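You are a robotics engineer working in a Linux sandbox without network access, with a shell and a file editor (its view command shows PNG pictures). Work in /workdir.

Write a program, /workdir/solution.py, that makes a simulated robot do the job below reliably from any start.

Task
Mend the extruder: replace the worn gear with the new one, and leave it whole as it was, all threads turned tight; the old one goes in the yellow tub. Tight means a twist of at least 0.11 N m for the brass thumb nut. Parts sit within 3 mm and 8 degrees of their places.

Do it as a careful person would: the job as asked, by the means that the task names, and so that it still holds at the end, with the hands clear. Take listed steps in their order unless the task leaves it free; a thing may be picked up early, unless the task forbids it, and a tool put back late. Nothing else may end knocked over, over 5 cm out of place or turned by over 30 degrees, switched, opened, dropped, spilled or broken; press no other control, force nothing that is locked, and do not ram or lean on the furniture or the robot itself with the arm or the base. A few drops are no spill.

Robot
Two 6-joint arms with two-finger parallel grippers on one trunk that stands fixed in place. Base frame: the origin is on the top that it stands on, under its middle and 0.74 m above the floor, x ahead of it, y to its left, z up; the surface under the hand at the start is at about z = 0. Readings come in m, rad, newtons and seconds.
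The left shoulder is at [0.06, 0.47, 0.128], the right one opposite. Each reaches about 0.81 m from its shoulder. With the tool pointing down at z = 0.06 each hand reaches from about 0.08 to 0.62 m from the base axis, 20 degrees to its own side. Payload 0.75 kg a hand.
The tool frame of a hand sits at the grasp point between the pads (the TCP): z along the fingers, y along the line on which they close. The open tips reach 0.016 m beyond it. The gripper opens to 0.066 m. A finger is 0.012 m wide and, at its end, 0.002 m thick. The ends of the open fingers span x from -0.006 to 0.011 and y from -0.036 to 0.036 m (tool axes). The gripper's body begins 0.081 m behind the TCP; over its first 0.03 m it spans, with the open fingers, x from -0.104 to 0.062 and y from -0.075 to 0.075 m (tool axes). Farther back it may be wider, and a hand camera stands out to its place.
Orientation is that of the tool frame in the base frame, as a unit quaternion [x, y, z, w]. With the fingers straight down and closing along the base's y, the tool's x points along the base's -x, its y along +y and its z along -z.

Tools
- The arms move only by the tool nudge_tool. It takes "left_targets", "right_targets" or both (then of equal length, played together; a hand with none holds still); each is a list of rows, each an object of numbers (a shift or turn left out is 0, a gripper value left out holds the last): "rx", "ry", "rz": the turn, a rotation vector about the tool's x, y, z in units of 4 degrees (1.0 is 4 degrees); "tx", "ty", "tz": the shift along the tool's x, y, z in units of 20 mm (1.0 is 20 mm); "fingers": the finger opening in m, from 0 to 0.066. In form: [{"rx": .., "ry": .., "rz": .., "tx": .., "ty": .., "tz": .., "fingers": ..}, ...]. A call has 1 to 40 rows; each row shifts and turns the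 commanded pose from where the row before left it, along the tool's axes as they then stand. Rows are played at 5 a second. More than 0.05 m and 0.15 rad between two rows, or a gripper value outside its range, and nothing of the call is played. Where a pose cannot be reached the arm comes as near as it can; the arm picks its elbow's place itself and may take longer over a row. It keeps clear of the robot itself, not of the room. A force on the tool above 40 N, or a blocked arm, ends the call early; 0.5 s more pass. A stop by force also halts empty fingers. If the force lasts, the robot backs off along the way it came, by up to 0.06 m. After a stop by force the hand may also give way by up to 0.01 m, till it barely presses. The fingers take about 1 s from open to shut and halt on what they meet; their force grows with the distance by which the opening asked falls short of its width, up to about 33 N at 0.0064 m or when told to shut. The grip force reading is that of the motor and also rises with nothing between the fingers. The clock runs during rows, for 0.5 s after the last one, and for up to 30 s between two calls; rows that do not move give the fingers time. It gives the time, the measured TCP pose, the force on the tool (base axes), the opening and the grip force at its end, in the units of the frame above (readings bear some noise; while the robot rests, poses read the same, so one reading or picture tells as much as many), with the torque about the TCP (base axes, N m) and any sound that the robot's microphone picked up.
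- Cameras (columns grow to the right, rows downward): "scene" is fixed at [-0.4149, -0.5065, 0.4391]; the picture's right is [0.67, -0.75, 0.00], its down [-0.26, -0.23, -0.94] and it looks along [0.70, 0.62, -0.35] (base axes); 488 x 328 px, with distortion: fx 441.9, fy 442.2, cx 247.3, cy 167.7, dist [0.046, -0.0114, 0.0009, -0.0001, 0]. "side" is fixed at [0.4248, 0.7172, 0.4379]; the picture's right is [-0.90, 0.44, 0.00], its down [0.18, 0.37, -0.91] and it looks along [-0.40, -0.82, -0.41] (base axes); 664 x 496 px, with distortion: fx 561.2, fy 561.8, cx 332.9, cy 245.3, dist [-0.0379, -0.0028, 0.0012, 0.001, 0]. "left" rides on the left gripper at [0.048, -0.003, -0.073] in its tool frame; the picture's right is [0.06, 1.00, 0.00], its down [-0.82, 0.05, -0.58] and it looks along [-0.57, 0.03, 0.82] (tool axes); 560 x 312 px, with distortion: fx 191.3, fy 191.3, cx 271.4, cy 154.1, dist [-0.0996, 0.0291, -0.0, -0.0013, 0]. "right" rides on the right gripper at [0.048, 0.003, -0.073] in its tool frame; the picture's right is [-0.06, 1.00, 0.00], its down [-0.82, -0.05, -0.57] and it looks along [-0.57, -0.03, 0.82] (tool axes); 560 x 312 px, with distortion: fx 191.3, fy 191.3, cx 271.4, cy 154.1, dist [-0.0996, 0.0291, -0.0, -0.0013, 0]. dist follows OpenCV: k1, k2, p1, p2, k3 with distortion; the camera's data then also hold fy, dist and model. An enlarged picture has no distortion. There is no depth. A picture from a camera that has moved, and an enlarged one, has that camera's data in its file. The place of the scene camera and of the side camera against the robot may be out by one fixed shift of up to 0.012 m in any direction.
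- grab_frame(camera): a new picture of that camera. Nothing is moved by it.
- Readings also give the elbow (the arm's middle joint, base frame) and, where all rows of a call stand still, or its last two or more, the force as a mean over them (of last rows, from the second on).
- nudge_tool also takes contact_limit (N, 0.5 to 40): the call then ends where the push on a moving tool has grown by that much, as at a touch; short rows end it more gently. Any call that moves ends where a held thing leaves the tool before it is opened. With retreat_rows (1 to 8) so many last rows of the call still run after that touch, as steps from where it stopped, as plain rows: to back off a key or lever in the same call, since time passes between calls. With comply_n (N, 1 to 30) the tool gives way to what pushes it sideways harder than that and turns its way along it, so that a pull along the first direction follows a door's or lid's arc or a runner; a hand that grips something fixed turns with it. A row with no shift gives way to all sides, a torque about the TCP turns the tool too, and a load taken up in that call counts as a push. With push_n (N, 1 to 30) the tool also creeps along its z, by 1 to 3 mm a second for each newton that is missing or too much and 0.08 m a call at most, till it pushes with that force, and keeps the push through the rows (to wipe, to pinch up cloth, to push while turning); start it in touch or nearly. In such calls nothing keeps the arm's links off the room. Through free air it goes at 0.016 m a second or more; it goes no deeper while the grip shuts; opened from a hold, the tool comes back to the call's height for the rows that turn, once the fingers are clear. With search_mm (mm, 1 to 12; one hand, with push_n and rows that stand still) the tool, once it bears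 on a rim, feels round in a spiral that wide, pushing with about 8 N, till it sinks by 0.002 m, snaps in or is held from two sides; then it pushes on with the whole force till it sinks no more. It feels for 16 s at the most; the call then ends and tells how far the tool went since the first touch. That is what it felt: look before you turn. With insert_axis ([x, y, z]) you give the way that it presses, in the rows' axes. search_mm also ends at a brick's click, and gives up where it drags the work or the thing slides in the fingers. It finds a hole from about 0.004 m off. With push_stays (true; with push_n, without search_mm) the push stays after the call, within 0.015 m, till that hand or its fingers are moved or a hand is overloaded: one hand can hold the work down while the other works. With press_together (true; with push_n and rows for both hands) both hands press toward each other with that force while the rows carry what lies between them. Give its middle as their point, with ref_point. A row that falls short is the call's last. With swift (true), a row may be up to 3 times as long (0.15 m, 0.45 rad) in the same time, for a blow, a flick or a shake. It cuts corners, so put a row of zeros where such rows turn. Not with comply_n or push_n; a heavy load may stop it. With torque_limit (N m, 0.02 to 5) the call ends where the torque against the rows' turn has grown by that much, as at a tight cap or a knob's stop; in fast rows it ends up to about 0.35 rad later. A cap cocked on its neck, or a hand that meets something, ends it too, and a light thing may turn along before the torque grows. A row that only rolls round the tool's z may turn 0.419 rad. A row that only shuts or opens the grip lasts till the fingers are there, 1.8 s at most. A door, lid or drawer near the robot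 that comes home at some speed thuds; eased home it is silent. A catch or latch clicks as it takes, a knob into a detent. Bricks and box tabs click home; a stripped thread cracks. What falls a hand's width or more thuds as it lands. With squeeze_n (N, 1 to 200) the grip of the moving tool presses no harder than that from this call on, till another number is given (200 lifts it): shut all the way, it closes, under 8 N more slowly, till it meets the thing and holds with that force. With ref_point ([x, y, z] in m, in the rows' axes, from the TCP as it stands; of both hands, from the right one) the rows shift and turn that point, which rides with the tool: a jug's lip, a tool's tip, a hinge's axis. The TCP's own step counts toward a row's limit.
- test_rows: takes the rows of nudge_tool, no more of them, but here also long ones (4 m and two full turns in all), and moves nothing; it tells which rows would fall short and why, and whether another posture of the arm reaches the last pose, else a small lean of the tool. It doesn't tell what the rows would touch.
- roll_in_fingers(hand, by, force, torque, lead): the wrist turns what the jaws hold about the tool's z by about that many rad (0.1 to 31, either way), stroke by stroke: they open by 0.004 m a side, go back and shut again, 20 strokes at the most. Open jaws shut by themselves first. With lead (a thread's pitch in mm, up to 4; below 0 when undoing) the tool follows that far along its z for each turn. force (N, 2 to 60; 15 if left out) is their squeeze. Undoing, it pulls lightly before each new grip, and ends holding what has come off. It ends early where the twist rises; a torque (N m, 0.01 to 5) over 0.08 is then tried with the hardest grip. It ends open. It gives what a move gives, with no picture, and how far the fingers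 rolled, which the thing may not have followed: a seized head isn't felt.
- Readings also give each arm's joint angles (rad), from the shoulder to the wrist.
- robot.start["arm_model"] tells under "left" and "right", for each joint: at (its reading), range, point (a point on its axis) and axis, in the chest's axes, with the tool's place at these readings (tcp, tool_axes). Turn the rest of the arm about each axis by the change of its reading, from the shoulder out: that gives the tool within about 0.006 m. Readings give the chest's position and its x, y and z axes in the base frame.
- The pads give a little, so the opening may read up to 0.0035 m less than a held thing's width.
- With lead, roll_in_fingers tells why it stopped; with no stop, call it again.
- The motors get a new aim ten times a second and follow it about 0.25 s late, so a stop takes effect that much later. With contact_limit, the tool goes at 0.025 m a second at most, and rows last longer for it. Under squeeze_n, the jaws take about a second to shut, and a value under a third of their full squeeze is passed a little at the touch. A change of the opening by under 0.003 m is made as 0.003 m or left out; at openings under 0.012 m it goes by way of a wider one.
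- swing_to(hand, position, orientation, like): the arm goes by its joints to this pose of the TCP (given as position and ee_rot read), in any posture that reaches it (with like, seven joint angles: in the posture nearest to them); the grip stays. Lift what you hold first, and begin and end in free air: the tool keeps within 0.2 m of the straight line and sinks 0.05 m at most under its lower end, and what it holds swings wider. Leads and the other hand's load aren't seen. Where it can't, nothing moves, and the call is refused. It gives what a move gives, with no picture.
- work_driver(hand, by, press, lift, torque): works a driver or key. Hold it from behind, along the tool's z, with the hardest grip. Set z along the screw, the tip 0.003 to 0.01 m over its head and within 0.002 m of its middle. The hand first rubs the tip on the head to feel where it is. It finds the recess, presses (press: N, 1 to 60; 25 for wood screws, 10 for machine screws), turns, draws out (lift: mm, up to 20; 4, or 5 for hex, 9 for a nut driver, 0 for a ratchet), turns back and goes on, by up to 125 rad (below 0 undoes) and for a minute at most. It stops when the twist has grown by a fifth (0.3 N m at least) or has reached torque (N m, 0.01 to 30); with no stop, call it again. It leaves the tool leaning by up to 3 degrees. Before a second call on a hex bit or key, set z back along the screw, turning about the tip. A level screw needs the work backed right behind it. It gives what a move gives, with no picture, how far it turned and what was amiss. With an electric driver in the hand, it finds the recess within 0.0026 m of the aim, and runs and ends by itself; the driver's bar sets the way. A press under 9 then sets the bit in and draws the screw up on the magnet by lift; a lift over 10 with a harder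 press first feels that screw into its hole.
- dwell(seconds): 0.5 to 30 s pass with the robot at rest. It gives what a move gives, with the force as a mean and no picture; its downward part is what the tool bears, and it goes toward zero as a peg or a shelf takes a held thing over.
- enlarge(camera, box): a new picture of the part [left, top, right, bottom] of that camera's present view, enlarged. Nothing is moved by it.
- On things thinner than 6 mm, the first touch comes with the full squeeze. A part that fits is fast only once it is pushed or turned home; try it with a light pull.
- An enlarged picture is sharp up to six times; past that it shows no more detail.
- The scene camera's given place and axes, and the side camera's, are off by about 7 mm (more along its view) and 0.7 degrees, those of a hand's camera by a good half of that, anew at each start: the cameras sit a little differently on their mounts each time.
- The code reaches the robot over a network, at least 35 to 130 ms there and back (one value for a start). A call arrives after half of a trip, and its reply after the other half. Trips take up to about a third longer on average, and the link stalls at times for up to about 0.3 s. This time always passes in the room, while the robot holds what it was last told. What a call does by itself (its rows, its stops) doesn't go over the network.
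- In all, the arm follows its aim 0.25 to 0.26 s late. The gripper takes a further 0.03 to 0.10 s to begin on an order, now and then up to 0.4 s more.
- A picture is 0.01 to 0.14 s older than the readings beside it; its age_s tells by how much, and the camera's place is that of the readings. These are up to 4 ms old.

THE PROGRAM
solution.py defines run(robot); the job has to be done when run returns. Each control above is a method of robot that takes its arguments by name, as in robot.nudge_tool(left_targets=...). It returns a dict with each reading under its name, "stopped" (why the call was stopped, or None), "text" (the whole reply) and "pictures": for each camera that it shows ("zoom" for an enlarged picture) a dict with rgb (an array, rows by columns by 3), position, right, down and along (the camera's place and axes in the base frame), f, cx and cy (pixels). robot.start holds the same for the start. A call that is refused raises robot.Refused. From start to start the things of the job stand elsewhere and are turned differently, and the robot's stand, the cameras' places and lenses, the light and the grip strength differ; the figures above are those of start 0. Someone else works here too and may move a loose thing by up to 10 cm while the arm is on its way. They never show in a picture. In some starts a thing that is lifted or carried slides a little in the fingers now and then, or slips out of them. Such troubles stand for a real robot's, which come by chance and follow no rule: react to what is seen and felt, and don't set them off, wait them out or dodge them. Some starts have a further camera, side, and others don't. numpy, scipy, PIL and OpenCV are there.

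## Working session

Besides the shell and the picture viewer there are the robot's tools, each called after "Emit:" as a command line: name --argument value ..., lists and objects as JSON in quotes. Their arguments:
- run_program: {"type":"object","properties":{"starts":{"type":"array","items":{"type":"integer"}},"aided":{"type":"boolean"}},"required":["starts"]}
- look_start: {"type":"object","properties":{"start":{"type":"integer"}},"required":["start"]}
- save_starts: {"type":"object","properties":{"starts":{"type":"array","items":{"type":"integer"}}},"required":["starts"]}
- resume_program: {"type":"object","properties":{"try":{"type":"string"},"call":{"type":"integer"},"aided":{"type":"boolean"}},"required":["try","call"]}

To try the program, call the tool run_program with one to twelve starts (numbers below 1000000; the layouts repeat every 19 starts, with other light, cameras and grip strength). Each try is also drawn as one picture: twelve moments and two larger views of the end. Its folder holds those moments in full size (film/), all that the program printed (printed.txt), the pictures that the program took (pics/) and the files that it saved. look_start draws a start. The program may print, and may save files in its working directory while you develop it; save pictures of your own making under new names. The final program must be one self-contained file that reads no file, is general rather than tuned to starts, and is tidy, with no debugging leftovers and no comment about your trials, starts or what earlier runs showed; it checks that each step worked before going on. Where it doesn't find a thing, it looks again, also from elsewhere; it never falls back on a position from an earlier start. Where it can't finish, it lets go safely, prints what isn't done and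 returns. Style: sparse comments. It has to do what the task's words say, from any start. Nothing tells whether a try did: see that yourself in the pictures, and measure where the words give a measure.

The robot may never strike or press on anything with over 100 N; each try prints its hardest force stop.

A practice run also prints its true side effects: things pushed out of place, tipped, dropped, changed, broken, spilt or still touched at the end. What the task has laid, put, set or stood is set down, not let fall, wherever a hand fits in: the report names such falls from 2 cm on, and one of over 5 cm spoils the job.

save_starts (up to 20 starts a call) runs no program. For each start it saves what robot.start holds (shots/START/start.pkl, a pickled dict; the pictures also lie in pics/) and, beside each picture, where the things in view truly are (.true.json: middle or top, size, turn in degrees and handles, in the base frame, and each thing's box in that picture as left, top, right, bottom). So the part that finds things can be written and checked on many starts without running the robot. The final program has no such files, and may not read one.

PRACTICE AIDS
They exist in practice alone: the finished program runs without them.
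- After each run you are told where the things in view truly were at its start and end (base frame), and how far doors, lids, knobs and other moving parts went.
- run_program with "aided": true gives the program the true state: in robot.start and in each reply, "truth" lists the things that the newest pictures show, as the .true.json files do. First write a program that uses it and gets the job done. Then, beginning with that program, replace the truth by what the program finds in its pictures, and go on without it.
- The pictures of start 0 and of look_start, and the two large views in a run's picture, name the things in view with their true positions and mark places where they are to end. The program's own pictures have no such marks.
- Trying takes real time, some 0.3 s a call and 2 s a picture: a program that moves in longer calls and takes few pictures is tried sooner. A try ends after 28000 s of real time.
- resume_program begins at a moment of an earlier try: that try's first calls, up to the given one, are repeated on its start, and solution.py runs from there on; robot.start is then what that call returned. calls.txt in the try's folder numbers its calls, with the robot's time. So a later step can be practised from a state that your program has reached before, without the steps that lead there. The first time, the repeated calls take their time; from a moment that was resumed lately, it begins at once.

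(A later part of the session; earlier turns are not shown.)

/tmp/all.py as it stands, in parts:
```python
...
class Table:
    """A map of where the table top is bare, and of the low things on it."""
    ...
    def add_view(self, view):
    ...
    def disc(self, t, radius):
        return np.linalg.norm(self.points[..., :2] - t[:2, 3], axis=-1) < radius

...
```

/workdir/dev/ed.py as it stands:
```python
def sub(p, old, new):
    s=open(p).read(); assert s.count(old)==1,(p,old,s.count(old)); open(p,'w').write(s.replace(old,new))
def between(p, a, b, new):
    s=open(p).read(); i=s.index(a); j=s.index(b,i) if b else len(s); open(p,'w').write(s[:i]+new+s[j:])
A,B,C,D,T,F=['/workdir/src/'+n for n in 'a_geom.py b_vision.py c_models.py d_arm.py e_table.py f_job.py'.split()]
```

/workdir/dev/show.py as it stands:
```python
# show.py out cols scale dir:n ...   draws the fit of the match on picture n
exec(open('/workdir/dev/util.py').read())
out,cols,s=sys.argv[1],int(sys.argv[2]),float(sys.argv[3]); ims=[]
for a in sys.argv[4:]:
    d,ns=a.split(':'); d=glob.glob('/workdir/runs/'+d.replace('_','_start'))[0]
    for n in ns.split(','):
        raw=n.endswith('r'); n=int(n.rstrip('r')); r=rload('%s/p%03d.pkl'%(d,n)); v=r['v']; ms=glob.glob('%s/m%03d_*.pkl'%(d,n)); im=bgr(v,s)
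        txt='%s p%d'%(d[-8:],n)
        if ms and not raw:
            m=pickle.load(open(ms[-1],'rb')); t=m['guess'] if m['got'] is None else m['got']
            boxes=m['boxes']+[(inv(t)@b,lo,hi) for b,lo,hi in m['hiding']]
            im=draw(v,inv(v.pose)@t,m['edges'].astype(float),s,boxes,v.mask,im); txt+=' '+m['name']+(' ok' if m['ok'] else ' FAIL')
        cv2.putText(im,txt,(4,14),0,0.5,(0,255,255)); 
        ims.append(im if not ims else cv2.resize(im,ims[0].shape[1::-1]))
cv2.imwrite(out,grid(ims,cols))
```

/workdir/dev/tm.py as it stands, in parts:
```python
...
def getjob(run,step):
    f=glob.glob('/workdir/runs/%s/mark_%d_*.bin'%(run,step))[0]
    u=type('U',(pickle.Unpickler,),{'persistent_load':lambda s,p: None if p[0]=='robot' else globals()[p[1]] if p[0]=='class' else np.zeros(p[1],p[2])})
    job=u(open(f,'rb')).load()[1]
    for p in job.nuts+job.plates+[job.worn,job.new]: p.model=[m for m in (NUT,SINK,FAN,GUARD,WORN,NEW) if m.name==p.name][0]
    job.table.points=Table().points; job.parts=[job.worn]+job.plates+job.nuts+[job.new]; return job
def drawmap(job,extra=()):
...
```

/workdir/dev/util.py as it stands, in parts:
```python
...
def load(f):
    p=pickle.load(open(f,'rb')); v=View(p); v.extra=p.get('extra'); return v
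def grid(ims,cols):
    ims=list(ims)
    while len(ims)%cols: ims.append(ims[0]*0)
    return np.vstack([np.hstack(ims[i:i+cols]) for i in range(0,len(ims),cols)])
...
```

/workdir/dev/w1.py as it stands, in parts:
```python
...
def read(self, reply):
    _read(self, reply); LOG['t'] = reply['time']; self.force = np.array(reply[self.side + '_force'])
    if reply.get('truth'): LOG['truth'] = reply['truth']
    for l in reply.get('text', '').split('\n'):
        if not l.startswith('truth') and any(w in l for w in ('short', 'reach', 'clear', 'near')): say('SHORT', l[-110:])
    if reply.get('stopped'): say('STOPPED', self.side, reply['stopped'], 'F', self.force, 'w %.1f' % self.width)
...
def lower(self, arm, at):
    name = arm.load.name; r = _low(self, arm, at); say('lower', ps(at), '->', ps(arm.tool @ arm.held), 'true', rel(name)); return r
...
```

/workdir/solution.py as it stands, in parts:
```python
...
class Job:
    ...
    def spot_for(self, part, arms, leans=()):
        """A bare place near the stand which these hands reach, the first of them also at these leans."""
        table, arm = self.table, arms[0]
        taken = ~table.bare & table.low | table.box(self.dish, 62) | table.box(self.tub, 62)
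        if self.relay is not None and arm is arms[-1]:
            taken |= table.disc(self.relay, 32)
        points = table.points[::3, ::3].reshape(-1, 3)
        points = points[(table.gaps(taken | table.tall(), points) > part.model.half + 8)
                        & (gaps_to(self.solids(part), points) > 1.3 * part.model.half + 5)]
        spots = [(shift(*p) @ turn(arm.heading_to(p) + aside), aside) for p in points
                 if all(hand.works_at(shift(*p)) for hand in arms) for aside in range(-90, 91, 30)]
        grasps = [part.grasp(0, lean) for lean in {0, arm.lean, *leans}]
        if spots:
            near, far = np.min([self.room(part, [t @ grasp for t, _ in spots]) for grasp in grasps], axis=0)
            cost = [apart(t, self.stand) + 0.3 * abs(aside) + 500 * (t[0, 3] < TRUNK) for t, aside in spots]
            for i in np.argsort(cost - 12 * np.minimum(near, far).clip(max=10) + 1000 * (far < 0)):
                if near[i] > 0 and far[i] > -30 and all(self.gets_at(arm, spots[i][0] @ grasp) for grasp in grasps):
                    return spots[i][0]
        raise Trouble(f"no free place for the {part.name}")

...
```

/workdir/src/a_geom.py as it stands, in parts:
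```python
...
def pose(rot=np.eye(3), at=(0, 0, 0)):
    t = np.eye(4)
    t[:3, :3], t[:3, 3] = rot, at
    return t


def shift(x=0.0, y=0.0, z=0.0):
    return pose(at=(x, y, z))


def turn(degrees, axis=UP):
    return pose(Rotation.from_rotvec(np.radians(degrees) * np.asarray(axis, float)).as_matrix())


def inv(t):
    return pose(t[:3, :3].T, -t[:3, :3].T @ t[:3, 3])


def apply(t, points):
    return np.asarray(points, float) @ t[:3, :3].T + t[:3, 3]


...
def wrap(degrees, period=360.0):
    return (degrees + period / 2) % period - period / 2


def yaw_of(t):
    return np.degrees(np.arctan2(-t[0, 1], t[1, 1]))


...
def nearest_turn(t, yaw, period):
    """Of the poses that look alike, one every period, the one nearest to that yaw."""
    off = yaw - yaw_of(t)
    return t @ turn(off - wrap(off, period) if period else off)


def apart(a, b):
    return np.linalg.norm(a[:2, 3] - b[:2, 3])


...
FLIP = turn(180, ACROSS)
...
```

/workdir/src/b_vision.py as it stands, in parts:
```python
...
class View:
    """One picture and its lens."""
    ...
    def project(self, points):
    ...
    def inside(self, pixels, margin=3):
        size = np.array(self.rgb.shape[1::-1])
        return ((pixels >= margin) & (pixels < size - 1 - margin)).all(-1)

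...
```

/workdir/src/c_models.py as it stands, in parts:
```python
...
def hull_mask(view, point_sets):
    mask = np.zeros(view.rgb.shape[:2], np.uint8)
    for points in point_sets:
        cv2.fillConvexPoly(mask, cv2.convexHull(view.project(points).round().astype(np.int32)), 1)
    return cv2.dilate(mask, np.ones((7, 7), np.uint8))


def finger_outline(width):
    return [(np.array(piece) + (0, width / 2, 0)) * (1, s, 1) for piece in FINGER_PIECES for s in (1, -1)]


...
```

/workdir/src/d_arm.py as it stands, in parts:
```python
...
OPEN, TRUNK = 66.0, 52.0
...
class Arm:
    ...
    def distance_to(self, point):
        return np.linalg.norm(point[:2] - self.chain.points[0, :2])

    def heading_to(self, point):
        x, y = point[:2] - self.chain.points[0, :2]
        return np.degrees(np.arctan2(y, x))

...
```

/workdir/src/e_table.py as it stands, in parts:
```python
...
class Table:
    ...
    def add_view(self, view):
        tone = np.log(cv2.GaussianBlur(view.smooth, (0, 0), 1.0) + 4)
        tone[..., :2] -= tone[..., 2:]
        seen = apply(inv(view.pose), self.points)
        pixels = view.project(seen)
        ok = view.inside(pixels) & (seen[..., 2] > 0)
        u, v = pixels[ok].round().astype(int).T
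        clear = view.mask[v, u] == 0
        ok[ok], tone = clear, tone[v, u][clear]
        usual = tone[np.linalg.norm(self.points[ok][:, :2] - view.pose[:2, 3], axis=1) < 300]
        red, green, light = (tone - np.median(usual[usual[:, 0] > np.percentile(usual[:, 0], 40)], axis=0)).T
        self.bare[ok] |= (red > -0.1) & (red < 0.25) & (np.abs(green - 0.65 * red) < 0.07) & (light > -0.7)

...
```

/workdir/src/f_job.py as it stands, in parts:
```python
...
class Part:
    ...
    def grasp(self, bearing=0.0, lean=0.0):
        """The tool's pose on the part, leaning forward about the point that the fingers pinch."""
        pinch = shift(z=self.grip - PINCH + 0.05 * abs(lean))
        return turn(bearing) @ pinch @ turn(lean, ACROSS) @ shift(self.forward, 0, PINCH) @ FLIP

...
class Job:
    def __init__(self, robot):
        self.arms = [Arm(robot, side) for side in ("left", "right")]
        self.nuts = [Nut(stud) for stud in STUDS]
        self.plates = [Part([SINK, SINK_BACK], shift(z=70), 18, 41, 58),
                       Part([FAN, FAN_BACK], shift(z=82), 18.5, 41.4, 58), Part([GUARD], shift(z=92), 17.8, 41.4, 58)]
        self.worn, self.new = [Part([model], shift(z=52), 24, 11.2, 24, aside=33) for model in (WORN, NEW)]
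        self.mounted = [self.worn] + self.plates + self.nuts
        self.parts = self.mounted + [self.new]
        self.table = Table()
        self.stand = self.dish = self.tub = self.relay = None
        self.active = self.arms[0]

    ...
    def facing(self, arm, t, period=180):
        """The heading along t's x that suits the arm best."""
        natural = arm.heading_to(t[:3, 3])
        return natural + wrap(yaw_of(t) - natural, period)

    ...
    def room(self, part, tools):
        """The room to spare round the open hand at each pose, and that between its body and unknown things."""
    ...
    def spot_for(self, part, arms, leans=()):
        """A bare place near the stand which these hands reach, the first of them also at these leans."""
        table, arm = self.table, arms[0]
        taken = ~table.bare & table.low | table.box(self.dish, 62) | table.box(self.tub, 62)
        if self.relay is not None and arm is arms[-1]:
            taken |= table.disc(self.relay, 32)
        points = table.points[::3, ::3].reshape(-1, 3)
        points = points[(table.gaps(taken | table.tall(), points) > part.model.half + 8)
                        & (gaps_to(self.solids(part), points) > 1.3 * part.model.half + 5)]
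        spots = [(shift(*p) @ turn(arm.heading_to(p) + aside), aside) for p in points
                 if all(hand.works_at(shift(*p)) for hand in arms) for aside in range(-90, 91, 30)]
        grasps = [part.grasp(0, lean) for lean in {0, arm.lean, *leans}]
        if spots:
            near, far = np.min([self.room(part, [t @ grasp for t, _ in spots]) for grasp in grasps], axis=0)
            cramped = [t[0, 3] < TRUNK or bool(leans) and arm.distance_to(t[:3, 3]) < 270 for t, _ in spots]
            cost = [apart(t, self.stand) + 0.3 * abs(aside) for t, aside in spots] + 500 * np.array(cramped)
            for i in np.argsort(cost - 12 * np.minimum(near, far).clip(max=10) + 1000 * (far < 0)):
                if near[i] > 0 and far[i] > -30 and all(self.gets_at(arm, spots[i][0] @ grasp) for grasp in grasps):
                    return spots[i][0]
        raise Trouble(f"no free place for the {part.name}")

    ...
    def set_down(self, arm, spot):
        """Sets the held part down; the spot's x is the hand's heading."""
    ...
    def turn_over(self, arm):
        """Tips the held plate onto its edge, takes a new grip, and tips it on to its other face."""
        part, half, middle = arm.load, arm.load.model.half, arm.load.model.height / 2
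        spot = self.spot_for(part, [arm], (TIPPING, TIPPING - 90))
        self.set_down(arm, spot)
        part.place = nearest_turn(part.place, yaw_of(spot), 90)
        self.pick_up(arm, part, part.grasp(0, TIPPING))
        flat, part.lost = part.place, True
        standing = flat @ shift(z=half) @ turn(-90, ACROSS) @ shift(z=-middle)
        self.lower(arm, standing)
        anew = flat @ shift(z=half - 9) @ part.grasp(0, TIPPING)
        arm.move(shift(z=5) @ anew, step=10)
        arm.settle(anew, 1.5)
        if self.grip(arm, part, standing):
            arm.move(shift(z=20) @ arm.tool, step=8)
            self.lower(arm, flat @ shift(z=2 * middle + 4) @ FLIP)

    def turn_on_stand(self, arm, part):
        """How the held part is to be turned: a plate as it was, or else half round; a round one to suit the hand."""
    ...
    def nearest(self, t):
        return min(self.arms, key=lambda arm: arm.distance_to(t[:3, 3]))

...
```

```bash
cd /workdir && python3 - <<'EOF'
exec(open('/workdir/dev/ed.py').read())
sub(F, '''            cramped = [t[0, 3] < TRUNK or bool(leans) and arm.distance_to(t[:3, 3]) < 270 for t, _ in spots]
            cost = [apart(t, self.stand) + 0.3 * abs(aside) for t, aside in spots] + 500 * np.array(cramped)
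            for i in np.argsort(cost - 12 * np.minimum(near, far).clip(max=10) + 1000 * (far < 0)):
''', '''            cost = [apart(t, self.stand) + 0.3 * abs(aside) + 500 * (t[0, 3] < TRUNK) for t, aside in spots]
            cost += 1000 * (far < 0) + 10 * bool(leans) * (35 - far).clip(0) - 12 * np.minimum(near, far).clip(max=10)
            for i in np.argsort(cost):
''')
sub(F, '''        if self.relay is not None and arm is arms[-1]:
            taken |= table.disc(self.relay, 32)
''', '''        if self.relay is not None and arm is arms[-1]:
            taken |= table.disc(self.relay, 32)
        for spot in self.tipped_at if leans else ():
            taken |= table.disc(spot, 10)
''')
sub(F, '''        self.set_down(arm, spot)
        part.place = nearest_turn(part.place, yaw_of(spot), 90)
''', '''        self.tipped_at.append(spot)
        self.set_down(arm, spot)
        part.place = nearest_turn(part.place, yaw_of(spot), 90)
''')
sub(F, '''            self.lower(arm, flat @ shift(z=2 * middle + 4) @ FLIP)
''', '''            self.lower(arm, flat @ shift(z=2 * middle + 4) @ FLIP)
            self.tipped_at.pop()
''')
s=open(F).read().replace('self.tipped_at','self.bad_spots'); open(F,'w').write(s)
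sub(F, '''        self.table = Table()
''', '''        self.table, self.bad_spots = Table(), []
''')
EOF
cat > dev/tb3.py <<'EOF'
__name__='cap'
exec(open('/workdir/dev/tm.py').read().split("if __name__")[0])
seen=set(); ims=[]
for run in sorted(glob.glob('/workdir/runs/02[134]_*')+glob.glob('/workdir/runs/034_*'))[::-1]:
    if int(run.split('start')[1])%19 in seen: continue
    seen.add(int(run.split('start')[1])%19)
    run=os.path.basename(run); job=getjob(run,1); arm=job.nearest(job.stand); out=[]; job.bad_spots=[]
    for a in job.arms: a.chain.limits[4,0]=0.25
    for p in job.parts: p.faces=[p.model]; p.failed=[]
    for p in job.nuts+job.plates[:0:-1]:
        job.mounted.remove(p); t=job.spot_for(p,[arm]); p.place=t@turn(job.facing(arm,job.stand)-yaw_of(job.stand))
    p=job.plates[0]; job.mounted.remove(p); ex=[]
    for k in range(2):
        try:
            t=job.spot_for(p,[arm],(41,-49)); ex.append(t); job.bad_spots.append(t)
            out.append('%s d%d far %d aside %d'%(t[:2,3],arm.distance_to(t[:3,3]),min(job.room(p,[t@p.grasp(0,l)])[1][0] for l in (0,41,-49)),wrap(yaw_of(t)-arm.heading_to(t[:3,3]))))
        except Trouble: out.append('none')
    print(run,arm.side[0],' | '.join(out),flush=True)
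EOF
awk 'length>120' src/*.py; time python3 dev/tb3.py
```

```text
034_start99 r [ 355. -345.] d329 far 13 aside -30 | [  25. -255.] d223 far 3 aside -60
034_start98 r [ 190. -255.] d249 far 52 aside -60 | [ 160. -285.] d208 far 30 aside 90
034_start97 r [ 100. -240.] d240 far 23 aside -90 | [  85. -180.] d297 far 8 aside 90
034_start102 l [370. 315.] d346 far 58 aside 30 | [310. 330.] d286 far 53 aside -60
034_start101 l [310. 255.] d329 far 35 aside 90 | [340. 285.] d335 far 48 aside 30
034_start100 r [ 370. -345.] d334 far 3 aside -30 | [  55. -180.] d294 far -2 aside -30
024_start74 r [ 340. -330.] d305 far 23 aside -30 | [ 385. -315.] d352 far 8 aside -30
024_start73 l [355. 420.] d299 far 38 aside -30 | [400. 420.] d343 far 44 aside -30
024_start72 l [340. 285.] d335 far 50 aside 30 | [400. 270.] d394 far 41 aside 60
024_start71 l [370. 300.] d353 far 50 aside 60 | [340. 360.] d300 far 35 aside 30
024_start70 l [280. 450.] d220 far 34 aside 60 | [325. 450.] d265 far 43 aside 60
024_start69 r [ 295. -135.] d404 far 28 aside 60 | [  85. -270.] d199 far 13 aside 90
024_start68 r [ 130. -195.] d287 far 13 aside -30 | [ 130. -270.] d215 far 18 aside -60
024_start67 l [205. 315.] d212 far 35 aside 90 | [295. 405.] d243 far 38 aside 60
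024_start65 r [ 280. -390.] d239 far -22 aside -30 | [ 325. -405.] d278 far -27 aside -30
023_start66 l [ -5. 225.] d253 far 38 aside -60 | [-50. 225.] d268 far 44 aside -60
023_start58 r [ 340. -120.] d443 far 32 aside 60 | [ 160. -270.] d219 far 21 aside 60
023_start57 r [  70. -270.] d188 far 3 aside -60 | [ 235. -330.] d212 far -14 aside -30
023_start56 l [385. 345.] d348 far 38 aside 30 | [355. 375.] d310 far 32 aside 30
real	2m46.890s
user	2m44.327s
sys	0m2.680s
```

```bash
cd /workdir && python3 - <<'EOF'
import json,glob,pickle
for f in sorted(glob.glob('shots/*/pics/*.true.json')+glob.glob('shots/*/*.true.json'))[:12]:
    d=json.load(open(f)); d=d if isinstance(d,list) else d.get('things',d)
    for t in d:
        if isinstance(t,dict) and 'basket' in t.get('name',''): print(f,t)
for n in (18,94,96):
    p=pickle.load(open('runs/034_start99/p%03d.pkl'%n,'rb')); print(n,p['tool'][:3,3],[t for t in p['truth'] if 'basket' in t['name']])
EOF
grep -n "STOPPED" runs/034_start99/printed.txt runs/034_start98/printed.txt | cut -c1-40,190-260; python3 dev/show.py pics/m.png 2 1.2 034_99:94,95,96,97
```

```text
shots/1/pics/000_left.true.json {'name': 'wash basket', 'centre': [0.515, -0.575, 0.043], 'size': [0.3, 0.24, 0.085], 'yaw': -90.0, 'tilt': 0, 'foot_top_z': [0.0, 0.085], 'box': [-26, 109, 52, 162]}
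shots/1/pics/000_right.true.json {'name': 'wash basket', 'centre': [0.515, -0.575, 0.043], 'size': [0.3, 0.24, 0.085], 'yaw': -90.0, 'tilt': 0, 'foot_top_z': [0.0, 0.085], 'box': [50, 90, 255, 224]}
shots/1/pics/000_scene.true.json {'name': 'wash basket', 'centre': [0.515, -0.575, 0.043], 'size': [0.3, 0.24, 0.085], 'yaw': -90.0, 'tilt': 0, 'foot_top_z': [0.0, 0.085], 'box': [469, 192, 501, 285]}
shots/1/pics/000_side.true.json {'name': 'wash basket', 'centre': [0.515, -0.575, 0.043], 'size': [0.3, 0.24, 0.085], 'yaw': -90.0, 'tilt': 0, 'foot_top_z': [0.0, 0.085], 'box': [219, 161, 358, 231]}
18 [ 198.14002673 -390.87994596  281.98612633] [{'name': 'wash basket', 'centre': [0.415, -0.575, 0.043], 'size': [0.3, 0.24, 0.085], 'yaw': -90.0, 'tilt': 0, 'foot_top_z': [0.0, 0.085]}]
94 [ 361.48063006 -345.17714099   49.54553454] [{'name': 'wash basket', 'centre': [0.415, -0.575, 0.043], 'size': [0.3, 0.24, 0.085], 'yaw': -90.0, 'tilt': 0, 'foot_top_z': [0.0, 0.085]}]
96 [ 372.00241521 -345.66753563   41.46047014] [{'name': 'wash basket', 'centre': [0.413, -0.574, 0.043], 'size': [0.3, 0.24, 0.085], 'yaw': -89.0, 'tilt': 0, 'foot_top_z': [0.0, 0.085]}]
runs/034_start99/printed.txt:247: 501 c3d pose is now the measured one F [-1.   0.   1.8] w 58.5
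runs/034_start99/printed.txt:275: 562 c3d pose is now the measured one F [-0.5  0.4  1.7] w 58.5
runs/034_start99/printed.txt:303: 627 c3d pose is now the measured one F [-1.  -0.1  1. ] w 58.5
runs/034_start99/printed.txt:331: 691 c4d pose is now the measured one F [-0.3 -0.3  1.4] w 58.5
runs/034_start99/printed.txt:359: 752 c4d pose is now the measured one F [-0.4  0.   1.9] w 58.5
runs/034_start99/printed.txt:387: 842 c5d pose is now the measured one F [-0.9  0.   0.7] w 58.5
runs/034_start99/printed.txt:388: 844 c5 now the measured one F [-0.1  1.   0.5] w 58.5
runs/034_start98/printed.txt:380: 990 c5d pose is now the measured one F [-5.5  0.6 -0.6] w 58.4
runs/034_start98/printed.txt:394:1036 c5
runs/034_start98/printed.txt:408:1071 c5
runs/034_start98/printed.txt:679:1651 c8
runs/034_start98/printed.txt:696:1691 c9
```

View /workdir/runs/034_start99/film/11.png

```text
The path /workdir/runs/034_start99/film/11.png does not exist. Please provide a valid path.
```

```bash
cd /workdir && cat > dev/tb4.py <<'EOF'
exec(open('/workdir/dev/util.py').read())
def loadv(run,n):
    p=pickle.load(open('/workdir/runs/%s/p%03d.pkl'%(run,n),'rb')); v=View.__new__(View); v.__dict__.update(p['view'])
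    v.rgb=cv2.imread('/workdir/runs/%s/p%03d.jpg'%(run,n))[...,::-1].copy(); v.smooth=cv2.GaussianBlur(v.rgb.astype(np.float32),(0,0),0.7)
    v.mask=hull_mask(v,[apply(inv(p['eye']),q) for q in finger_outline(p['width'])]); return v,p
if __name__=='__main__':
    ims=[]
    for n in (8,9,17,18):
        v,p=loadv(sys.argv[1],n); T=Table(); T.add_view(v); print(n,p['side'],v.pose[:3,3],v.rgb.shape)
        im=np.zeros(T.SHAPE+(3,),np.uint8); pix=v.project(apply(inv(v.pose),T.points)).astype(np.float32); im=cv2.remap(v.rgb[...,::-1],pix[...,0],pix[...,1],1)
        im=(255*(im/255.)**.7).astype(np.uint8); im[~T.bare]=im[~T.bare]*(0.7,0.7,1.0)+(0,0,0); im=cv2.resize(im,None,fx=3,fy=3,interpolation=0)
        for t in p['truth']:
            if 'basket' in t['name'] or 'leaflet' in t['name']:
                q=apply(shift(*1000*np.array(t['centre']))@turn(t['yaw']),500*np.array(t['size'])*[(1,1,0),(1,-1,0),(-1,-1,0),(-1,1,0)])
                cv2.polylines(im,[((q[:,:2]-T.CORNER)/5*3+1.5)[:,::-1].astype(np.int32)],True,(0,255,0))
        ims.append(im[::-1,::-1])
    cv2.imwrite('/workdir/pics/m.png',grid(ims,2))
EOF
sed -n 1,50p src/b_vision.py; python3 dev/tb4.py 034_start99
```

```text
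# ---------------------------------------------------------------- edge fitting

# Colour weights under which the inner side of an edge is the brighter one.
GREEN, BLUE, RED, BRASS = (-1, 1, 0), (-1.5, 0, 1.5), (1.2, -1.2, 0), (0.55, 0, -1)
GOLD = (0.13, 0.9, -1.4)
DARK, LIGHT, EITHER = (-0.25, -0.25, -0.25), (0.25, 0.25, 0.25), (0, 0, 0)
NEAR, FAR, GRAZING = 1, -1, 2


class View:
    """One picture and its lens."""

    def __init__(self, picture):
        self.rgb = picture["rgb"]
        self.smooth = cv2.GaussianBlur(self.rgb.astype(np.float32), (0, 0), 0.7)
        self.f = picture["f"]
        self.centre = np.array([picture["cx"], picture["cy"]])
        self.dist = picture.get("dist")
        axes = np.array([picture["right"], picture["down"], picture["along"]]).T
        self.pose = pose(Rotation.from_matrix(axes).as_matrix(), 1000 * np.array(picture["position"]))

    def project(self, points):
        x = points[..., :2] / np.maximum(points[..., 2:], 1e-3)
        if self.dist is not None:
            k1, k2, p1, p2 = self.dist[:4]
            a, b = x[..., :1], x[..., 1:]
            r2 = np.minimum(a * a + b * b, 4)
            x = x * (1 + k1 * r2 + k2 * r2 * r2) + np.concatenate(
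                [2 * p1 * a * b + p2 * (r2 + 2 * a * a), p1 * (r2 + 2 * b * b) + 2 * p2 * a * b], -1)
        return np.clip(x * self.f + self.centre, -2e4, 2e4)

    def inside(self, pixels, margin=3):
        size = np.array(self.rgb.shape[1::-1])
        return ((pixels >= margin) & (pixels < size - 1 - margin)).all(-1)

    def sample(self, pixels):
        m = pixels.astype(np.float32)
        return cv2.remap(self.smooth, m[..., 0], m[..., 1], cv2.INTER_LINEAR, borderMode=cv2.BORDER_REPLICATE)


def edge(points, outward, tangents, colour, facing=0):
    """Rows of point, tangent, outward direction, colour weights and facing.

    With a facing, a point counts only while its outward side is turned that way to the camera."""
    n = len(points)
    return np.c_[points, np.broadcast_to(tangents, (n, 3)), np.broadcast_to(outward, (n, 3)),
                 np.broadcast_to(colour, (n, 3)), np.full(n, facing)]


def line(a, b, outward, colour, count, facing=0):
8 left [197.16 268.51 362.55] (312, 560, 3)
9 left [195.55 439.23 361.72] (312, 560, 3)
17 right [ 199.58 -272.05  358.84] (312, 560, 3)
18 right [ 198.33 -442.46  358.73] (312, 560, 3)
```

View /workdir/pics/m.png

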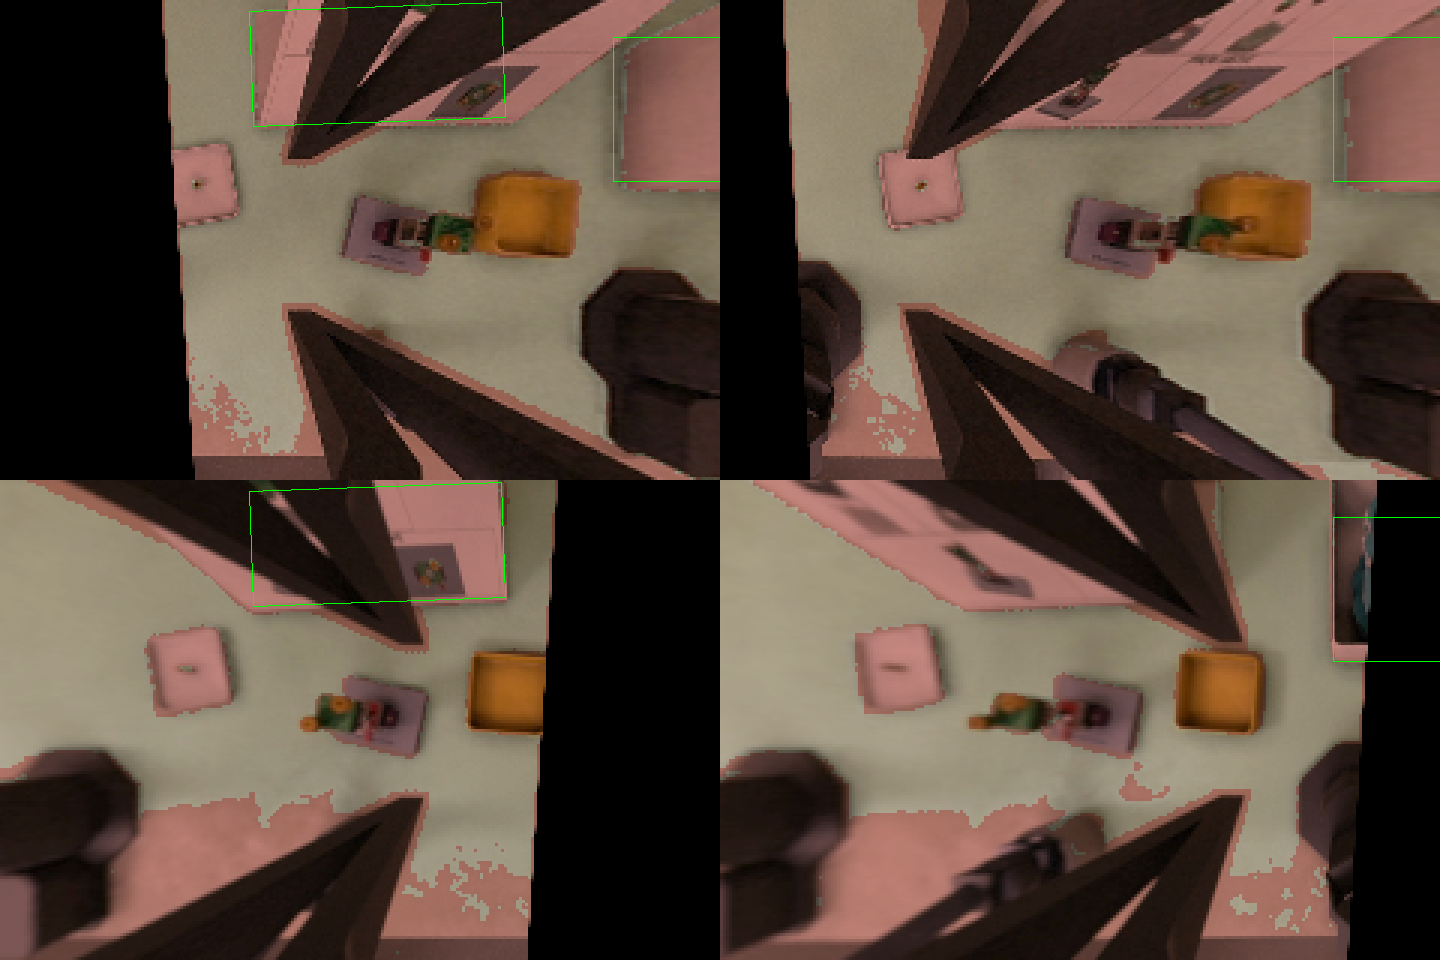

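```bash
cd /workdir && python3 - <<'EOF'
exec(open('/workdir/dev/ed.py').read())
sub(T, '''        ok = view.inside(pixels) & (seen[..., 2] > 0)
''', '''        away = np.linalg.norm(self.points[..., :2] - view.pose[:2, 3], axis=-1)
        ok = view.inside(pixels) & (seen[..., 2] > 0) & (away < 680)
''')
sub(T, '''        usual = tone[np.linalg.norm(self.points[ok][:, :2] - view.pose[:2, 3], axis=1) < 300]
''', '''        usual = tone[away[ok] < 300]
''')
EOF
cat > dev/tb5.py <<'EOF'
__name__='cap'
exec(open('/workdir/dev/tm.py').read().split("if __name__")[0])
exec(open('/workdir/dev/tb4.py').read().split("\n",1)[1].split("if __name__")[0])
def remap(job,run):
    T=Table(); T.low=job.table.low; n=0
    ns=[n for n in range(5,30) if os.path.exists('/workdir/runs/%s/p%03d.pkl'%(run,n)) and not glob.glob('/workdir/runs/%s/m%03d_*'%(run,n))]
    used=[]
    for n in ns:
        v,p=loadv(run,n)
        if v.f<200 and abs(p['tool'][2,3]-280)<15 and len([u for u in used if u[0]==p['side']])<2 and abs(abs(p['tool'][1,3])-(220,390)[len([u for u in used if u[0]==p['side']])])<25 and n>(6 if p['side']=='left' else 14):
            T.add_view(v); used.append((p['side'],n))
    job.table=T; return used
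seen=set(); ims=[]
for run in sorted(glob.glob('/workdir/runs/02[134]_*')+glob.glob('/workdir/runs/034_*'))[::-1]:
    if int(run.split('start')[1])%19 in seen: continue
    seen.add(int(run.split('start')[1])%19)
    run=os.path.basename(run); job=getjob(run,1); arm=job.nearest(job.stand); out=[]; job.bad_spots=[]
    old=job.table.bare.copy(); used=remap(job,run)
    for a in job.arms: a.chain.limits[4,0]=0.25
    for p in job.parts: p.faces=[p.model]; p.failed=[]
    if job.relay is not None: job.relay=None; job.relay=job.spot_for(job.new,job.arms)
    ds=[]
    for p in job.nuts+job.plates[::-1]:
        job.mounted.remove(p); t=job.spot_for(p,[arm]); p.place=t@turn(job.facing(arm,job.stand)-yaw_of(job.stand)); ds.append(int(apart(t,job.stand)))
    p=job.plates[0]; ex=[]
    for k in range(2):
        try:
            t=job.spot_for(p,[arm],(41,-49)); ex.append(t); job.bad_spots.append(t)
            out.append('%s far %d'%(t[:2,3],min(job.room(p,[t@p.grasp(0,l)])[1][0] for l in (0,41,-49))))
        except Trouble: out.append('none')
    print(run,len(used),arm.side[0],ds,' | '.join(out),flush=True)
    ims.append(cv2.resize(drawmap(job,ex),None,fx=.5,fy=.5,interpolation=cv2.INTER_AREA))
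cv2.imwrite('/workdir/pics/m.png',grid(ims,4))
EOF
time python3 dev/tb5.py
```

```text
034_start99 4 r [114, 117, 138, 107, 150] [ 100. -180.] far -12 | [  70. -255.] far -17
034_start98 4 r [112, 115, 129, 146, 156] [ 190. -255.] far 40 | [ 100. -150.] far 21
034_start97 4 r [97, 109, 121, 125, 158] [ 100. -240.] far 13 | [  85. -180.] far 8
034_start102 4 l [117, 107, 118, 105, 122] [370. 315.] far 58 | [415. 315.] far 30
034_start101 4 l [117, 124, 171, 101, 236] [325. 255.] far 33 | [355. 285.] far 52
034_start100 4 r [105, 115, 125, 163, 209] [  55. -180.] far -12 | [ 400. -300.] far -12
024_start74 4 r [101, 113, 145, 154, 165] [ 325. -315.] far 13 | [ 370. -300.] far -2
024_start73 4 l [118, 117, 120, 160, 97] [160. 210.] far 3 | [400. 375.] far 8
024_start72 4 l [100, 116, 119, 112, 148] [340. 285.] far 45 | [400. 270.] far 41
024_start71 4 l [104, 106, 128, 139, 110] [370. 300.] far 50 | [415. 300.] far 43
024_start70 4 l [97, 111, 117, 140, 123] [385. 375.] far 13 | [310. 390.] far -12
024_start69 4 r [109, 109, 116, 116, 126] [ 295. -135.] far 28 | [  85. -270.] far 13
024_start68 4 r [113, 120, 130, 113, 125] [ 130. -195.] far 3 | [ 130. -270.] far 0
024_start67 4 l [103, 108, 107, 115, 115] [205. 300.] far 30 | [145. 240.] far 10
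024_start65 4 r [109, 137, 124, 170, 85] [ 280. -390.] far -22 | [ 325. -405.] far -27
023_start66 4 l [110, 148, 201, 291, 314] [ -5. 225.] far 38 | [-50. 225.] far 44
023_start58 4 r [100, 100, 118, 129, 117] [ 310. -105.] far 43 | [265.  30.] far 35
023_start57 4 r [110, 118, 172, 104, 242] [  70. -270.] far -14 | [  55. -225.] far -17
023_start56 4 l [113, 113, 124, 128, 175] [370. 360.] far 28 | [400. 390.] far 0
real	2m31.998s
user	2m29.477s
sys	0m2.412s
```

View /workdir/pics/m.png

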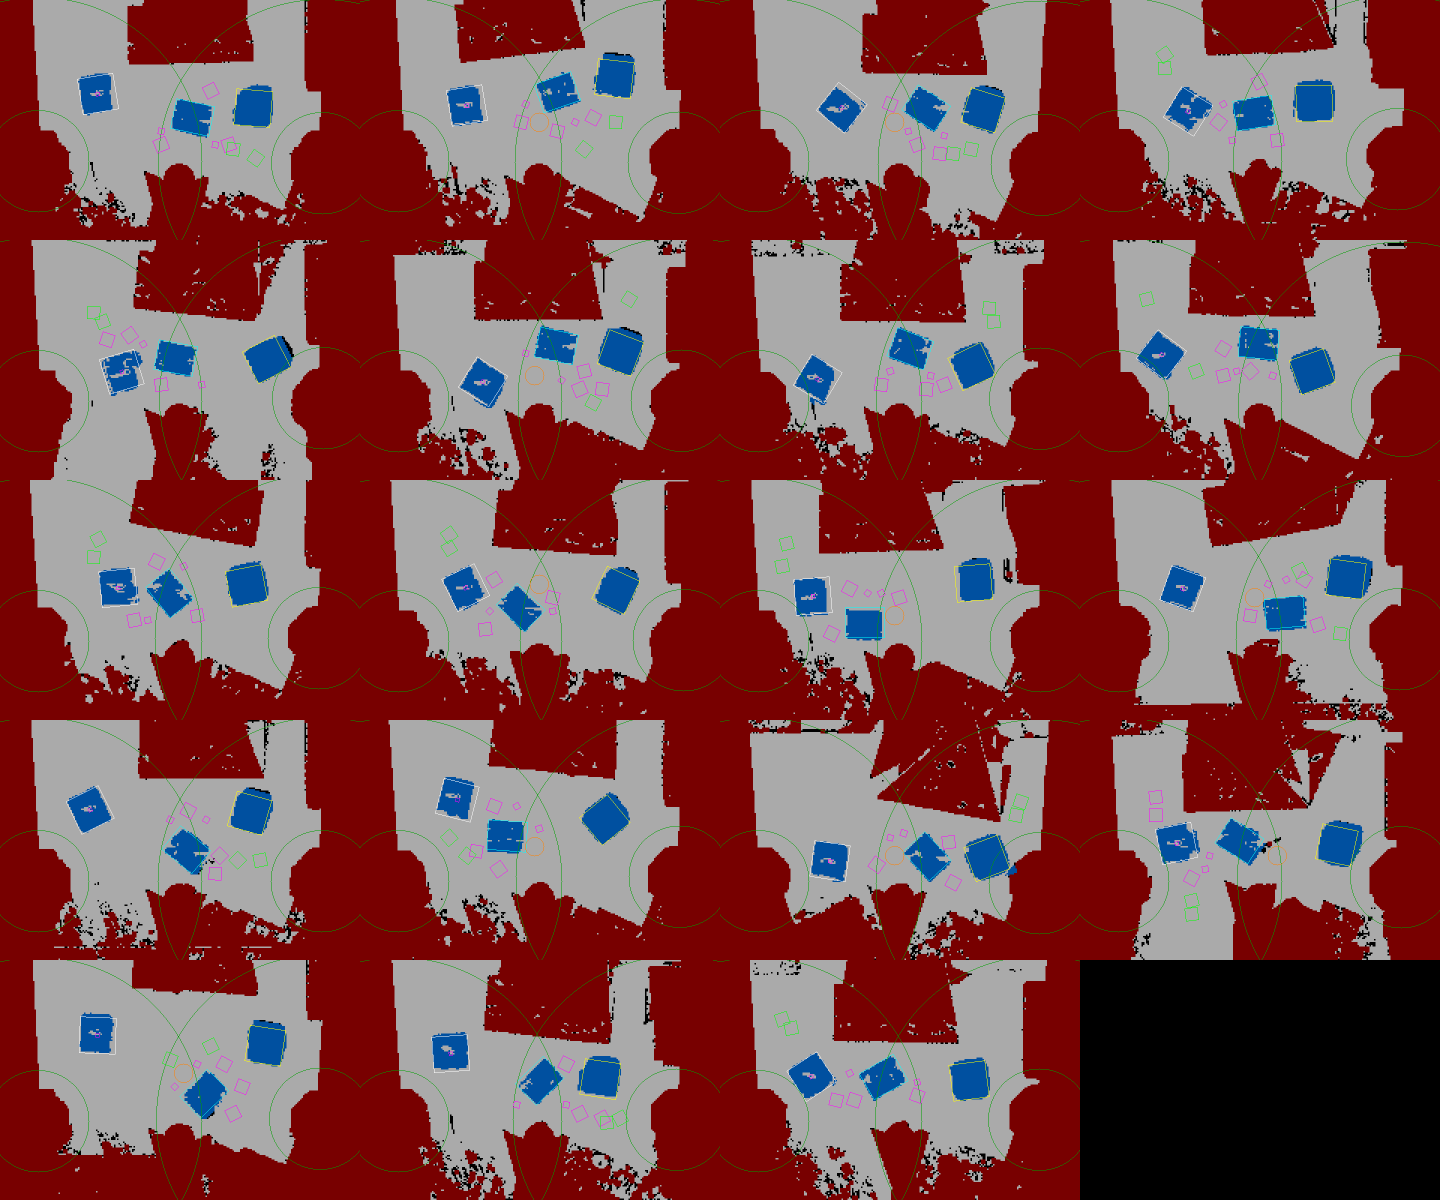

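```bash
cd /workdir && cat src/*.py > solution.py && cp solution.py dev/clean_035.py && python3 -m pyflakes solution.py 2>/dev/null; python3 -c "exec(open('solution.py').read())" && awk 'length>120' solution.py; diff dev/clean_030.py solution.py
```

```text
1a2
> from contextlib import suppress
620c621
<         try:
---
>         with suppress(self.robot.Refused):
623,624d623
<         except self.robot.Refused:
<             self.command, self.aim = self.q, self.nominal.forward(self.q)[0]
657c656
<         """Plays the rows; a slip or a stop is a trouble."""
---
>         """Plays the rows and tells whether all were in reach; a slip or a stop is a trouble."""
660,661c659,660
<             stopped = self.reply["stopped"]
<             if stopped:
---
>             stopped, short = self.reply["stopped"], "out of reach" in self.reply["text"]
>             if stopped or short:
668a668,670
>             if short:
>                 return False
>         return True
691,692c693
<         self.send(self.rows(commands))
<         if free:
---
>         if self.send(self.rows(commands)) and free:
703c704,705
<             self.send(self.rows([command - back, command - back, command - back / 2, command]))
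---
>             if not self.send(self.rows([command - back, command - back, command - back / 2, command])):
>                 break
801c803,804
<         ok = view.inside(pixels) & (seen[..., 2] > 0)
---
>         away = np.linalg.norm(self.points[..., :2] - view.pose[:2, 3], axis=-1)
>         ok = view.inside(pixels) & (seen[..., 2] > 0) & (away < 680)
805c808
<         usual = tone[np.linalg.norm(self.points[ok][:, :2] - view.pose[:2, 3], axis=1) < 300]
---
>         usual = tone[away[ok] < 300]
884c887
<         self.table = Table()
---
>         self.table, self.bad_spots = Table(), []
1075a1079,1080
>         for spot in self.bad_spots if leans else ():
>             taken |= table.disc(spot, 10)
1085c1090,1091
<             for i in np.argsort(cost - 12 * np.minimum(near, far).clip(max=10) + 1000 * (far < 0)):
---
>             cost += 1000 * (far < 0) + 10 * bool(leans) * (35 - far).clip(0) - 12 * np.minimum(near, far).clip(max=10)
>             for i in np.argsort(cost):
1195a1202
>         self.bad_spots.append(spot)
1207a1215,1223
>             self.bad_spots.pop()
> 
>     def turn_on_stand(self, arm, part):
>         """How the held part is to be turned: a plate as it was, or else half round; a round one to suit the hand."""
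>         tool = self.stand @ part.home @ inv(arm.held)
>         if not part.model.period:
>             return turn(self.facing(arm, self.stand) + part.aside - yaw_of(tool @ FLIP))
>         aside = abs(wrap(yaw_of(tool @ FLIP) - arm.heading_to(self.stand[:3, 3])))
>         return turn(0 if aside < 90 or aside < 140 and self.gets_at(arm, tool) else 180)
1212,1217c1228
<         rest, period = part.home[2, 3], part.model.period
<         heading = self.facing(arm, self.stand) + part.aside
<         if period:
<             heading = (heading + arm.heading_to(self.stand[:3, 3])) / 2
<         yaw = yaw_of(downward((0, 0, 0), heading) @ arm.held)
<         turned = inv(self.stand) @ nearest_turn(self.stand, yaw, period)
---
>         rest, turned = part.home[2, 3], self.turn_on_stand(arm, part)
1224c1235
<             if period:
---
>             if part.model.period:
```

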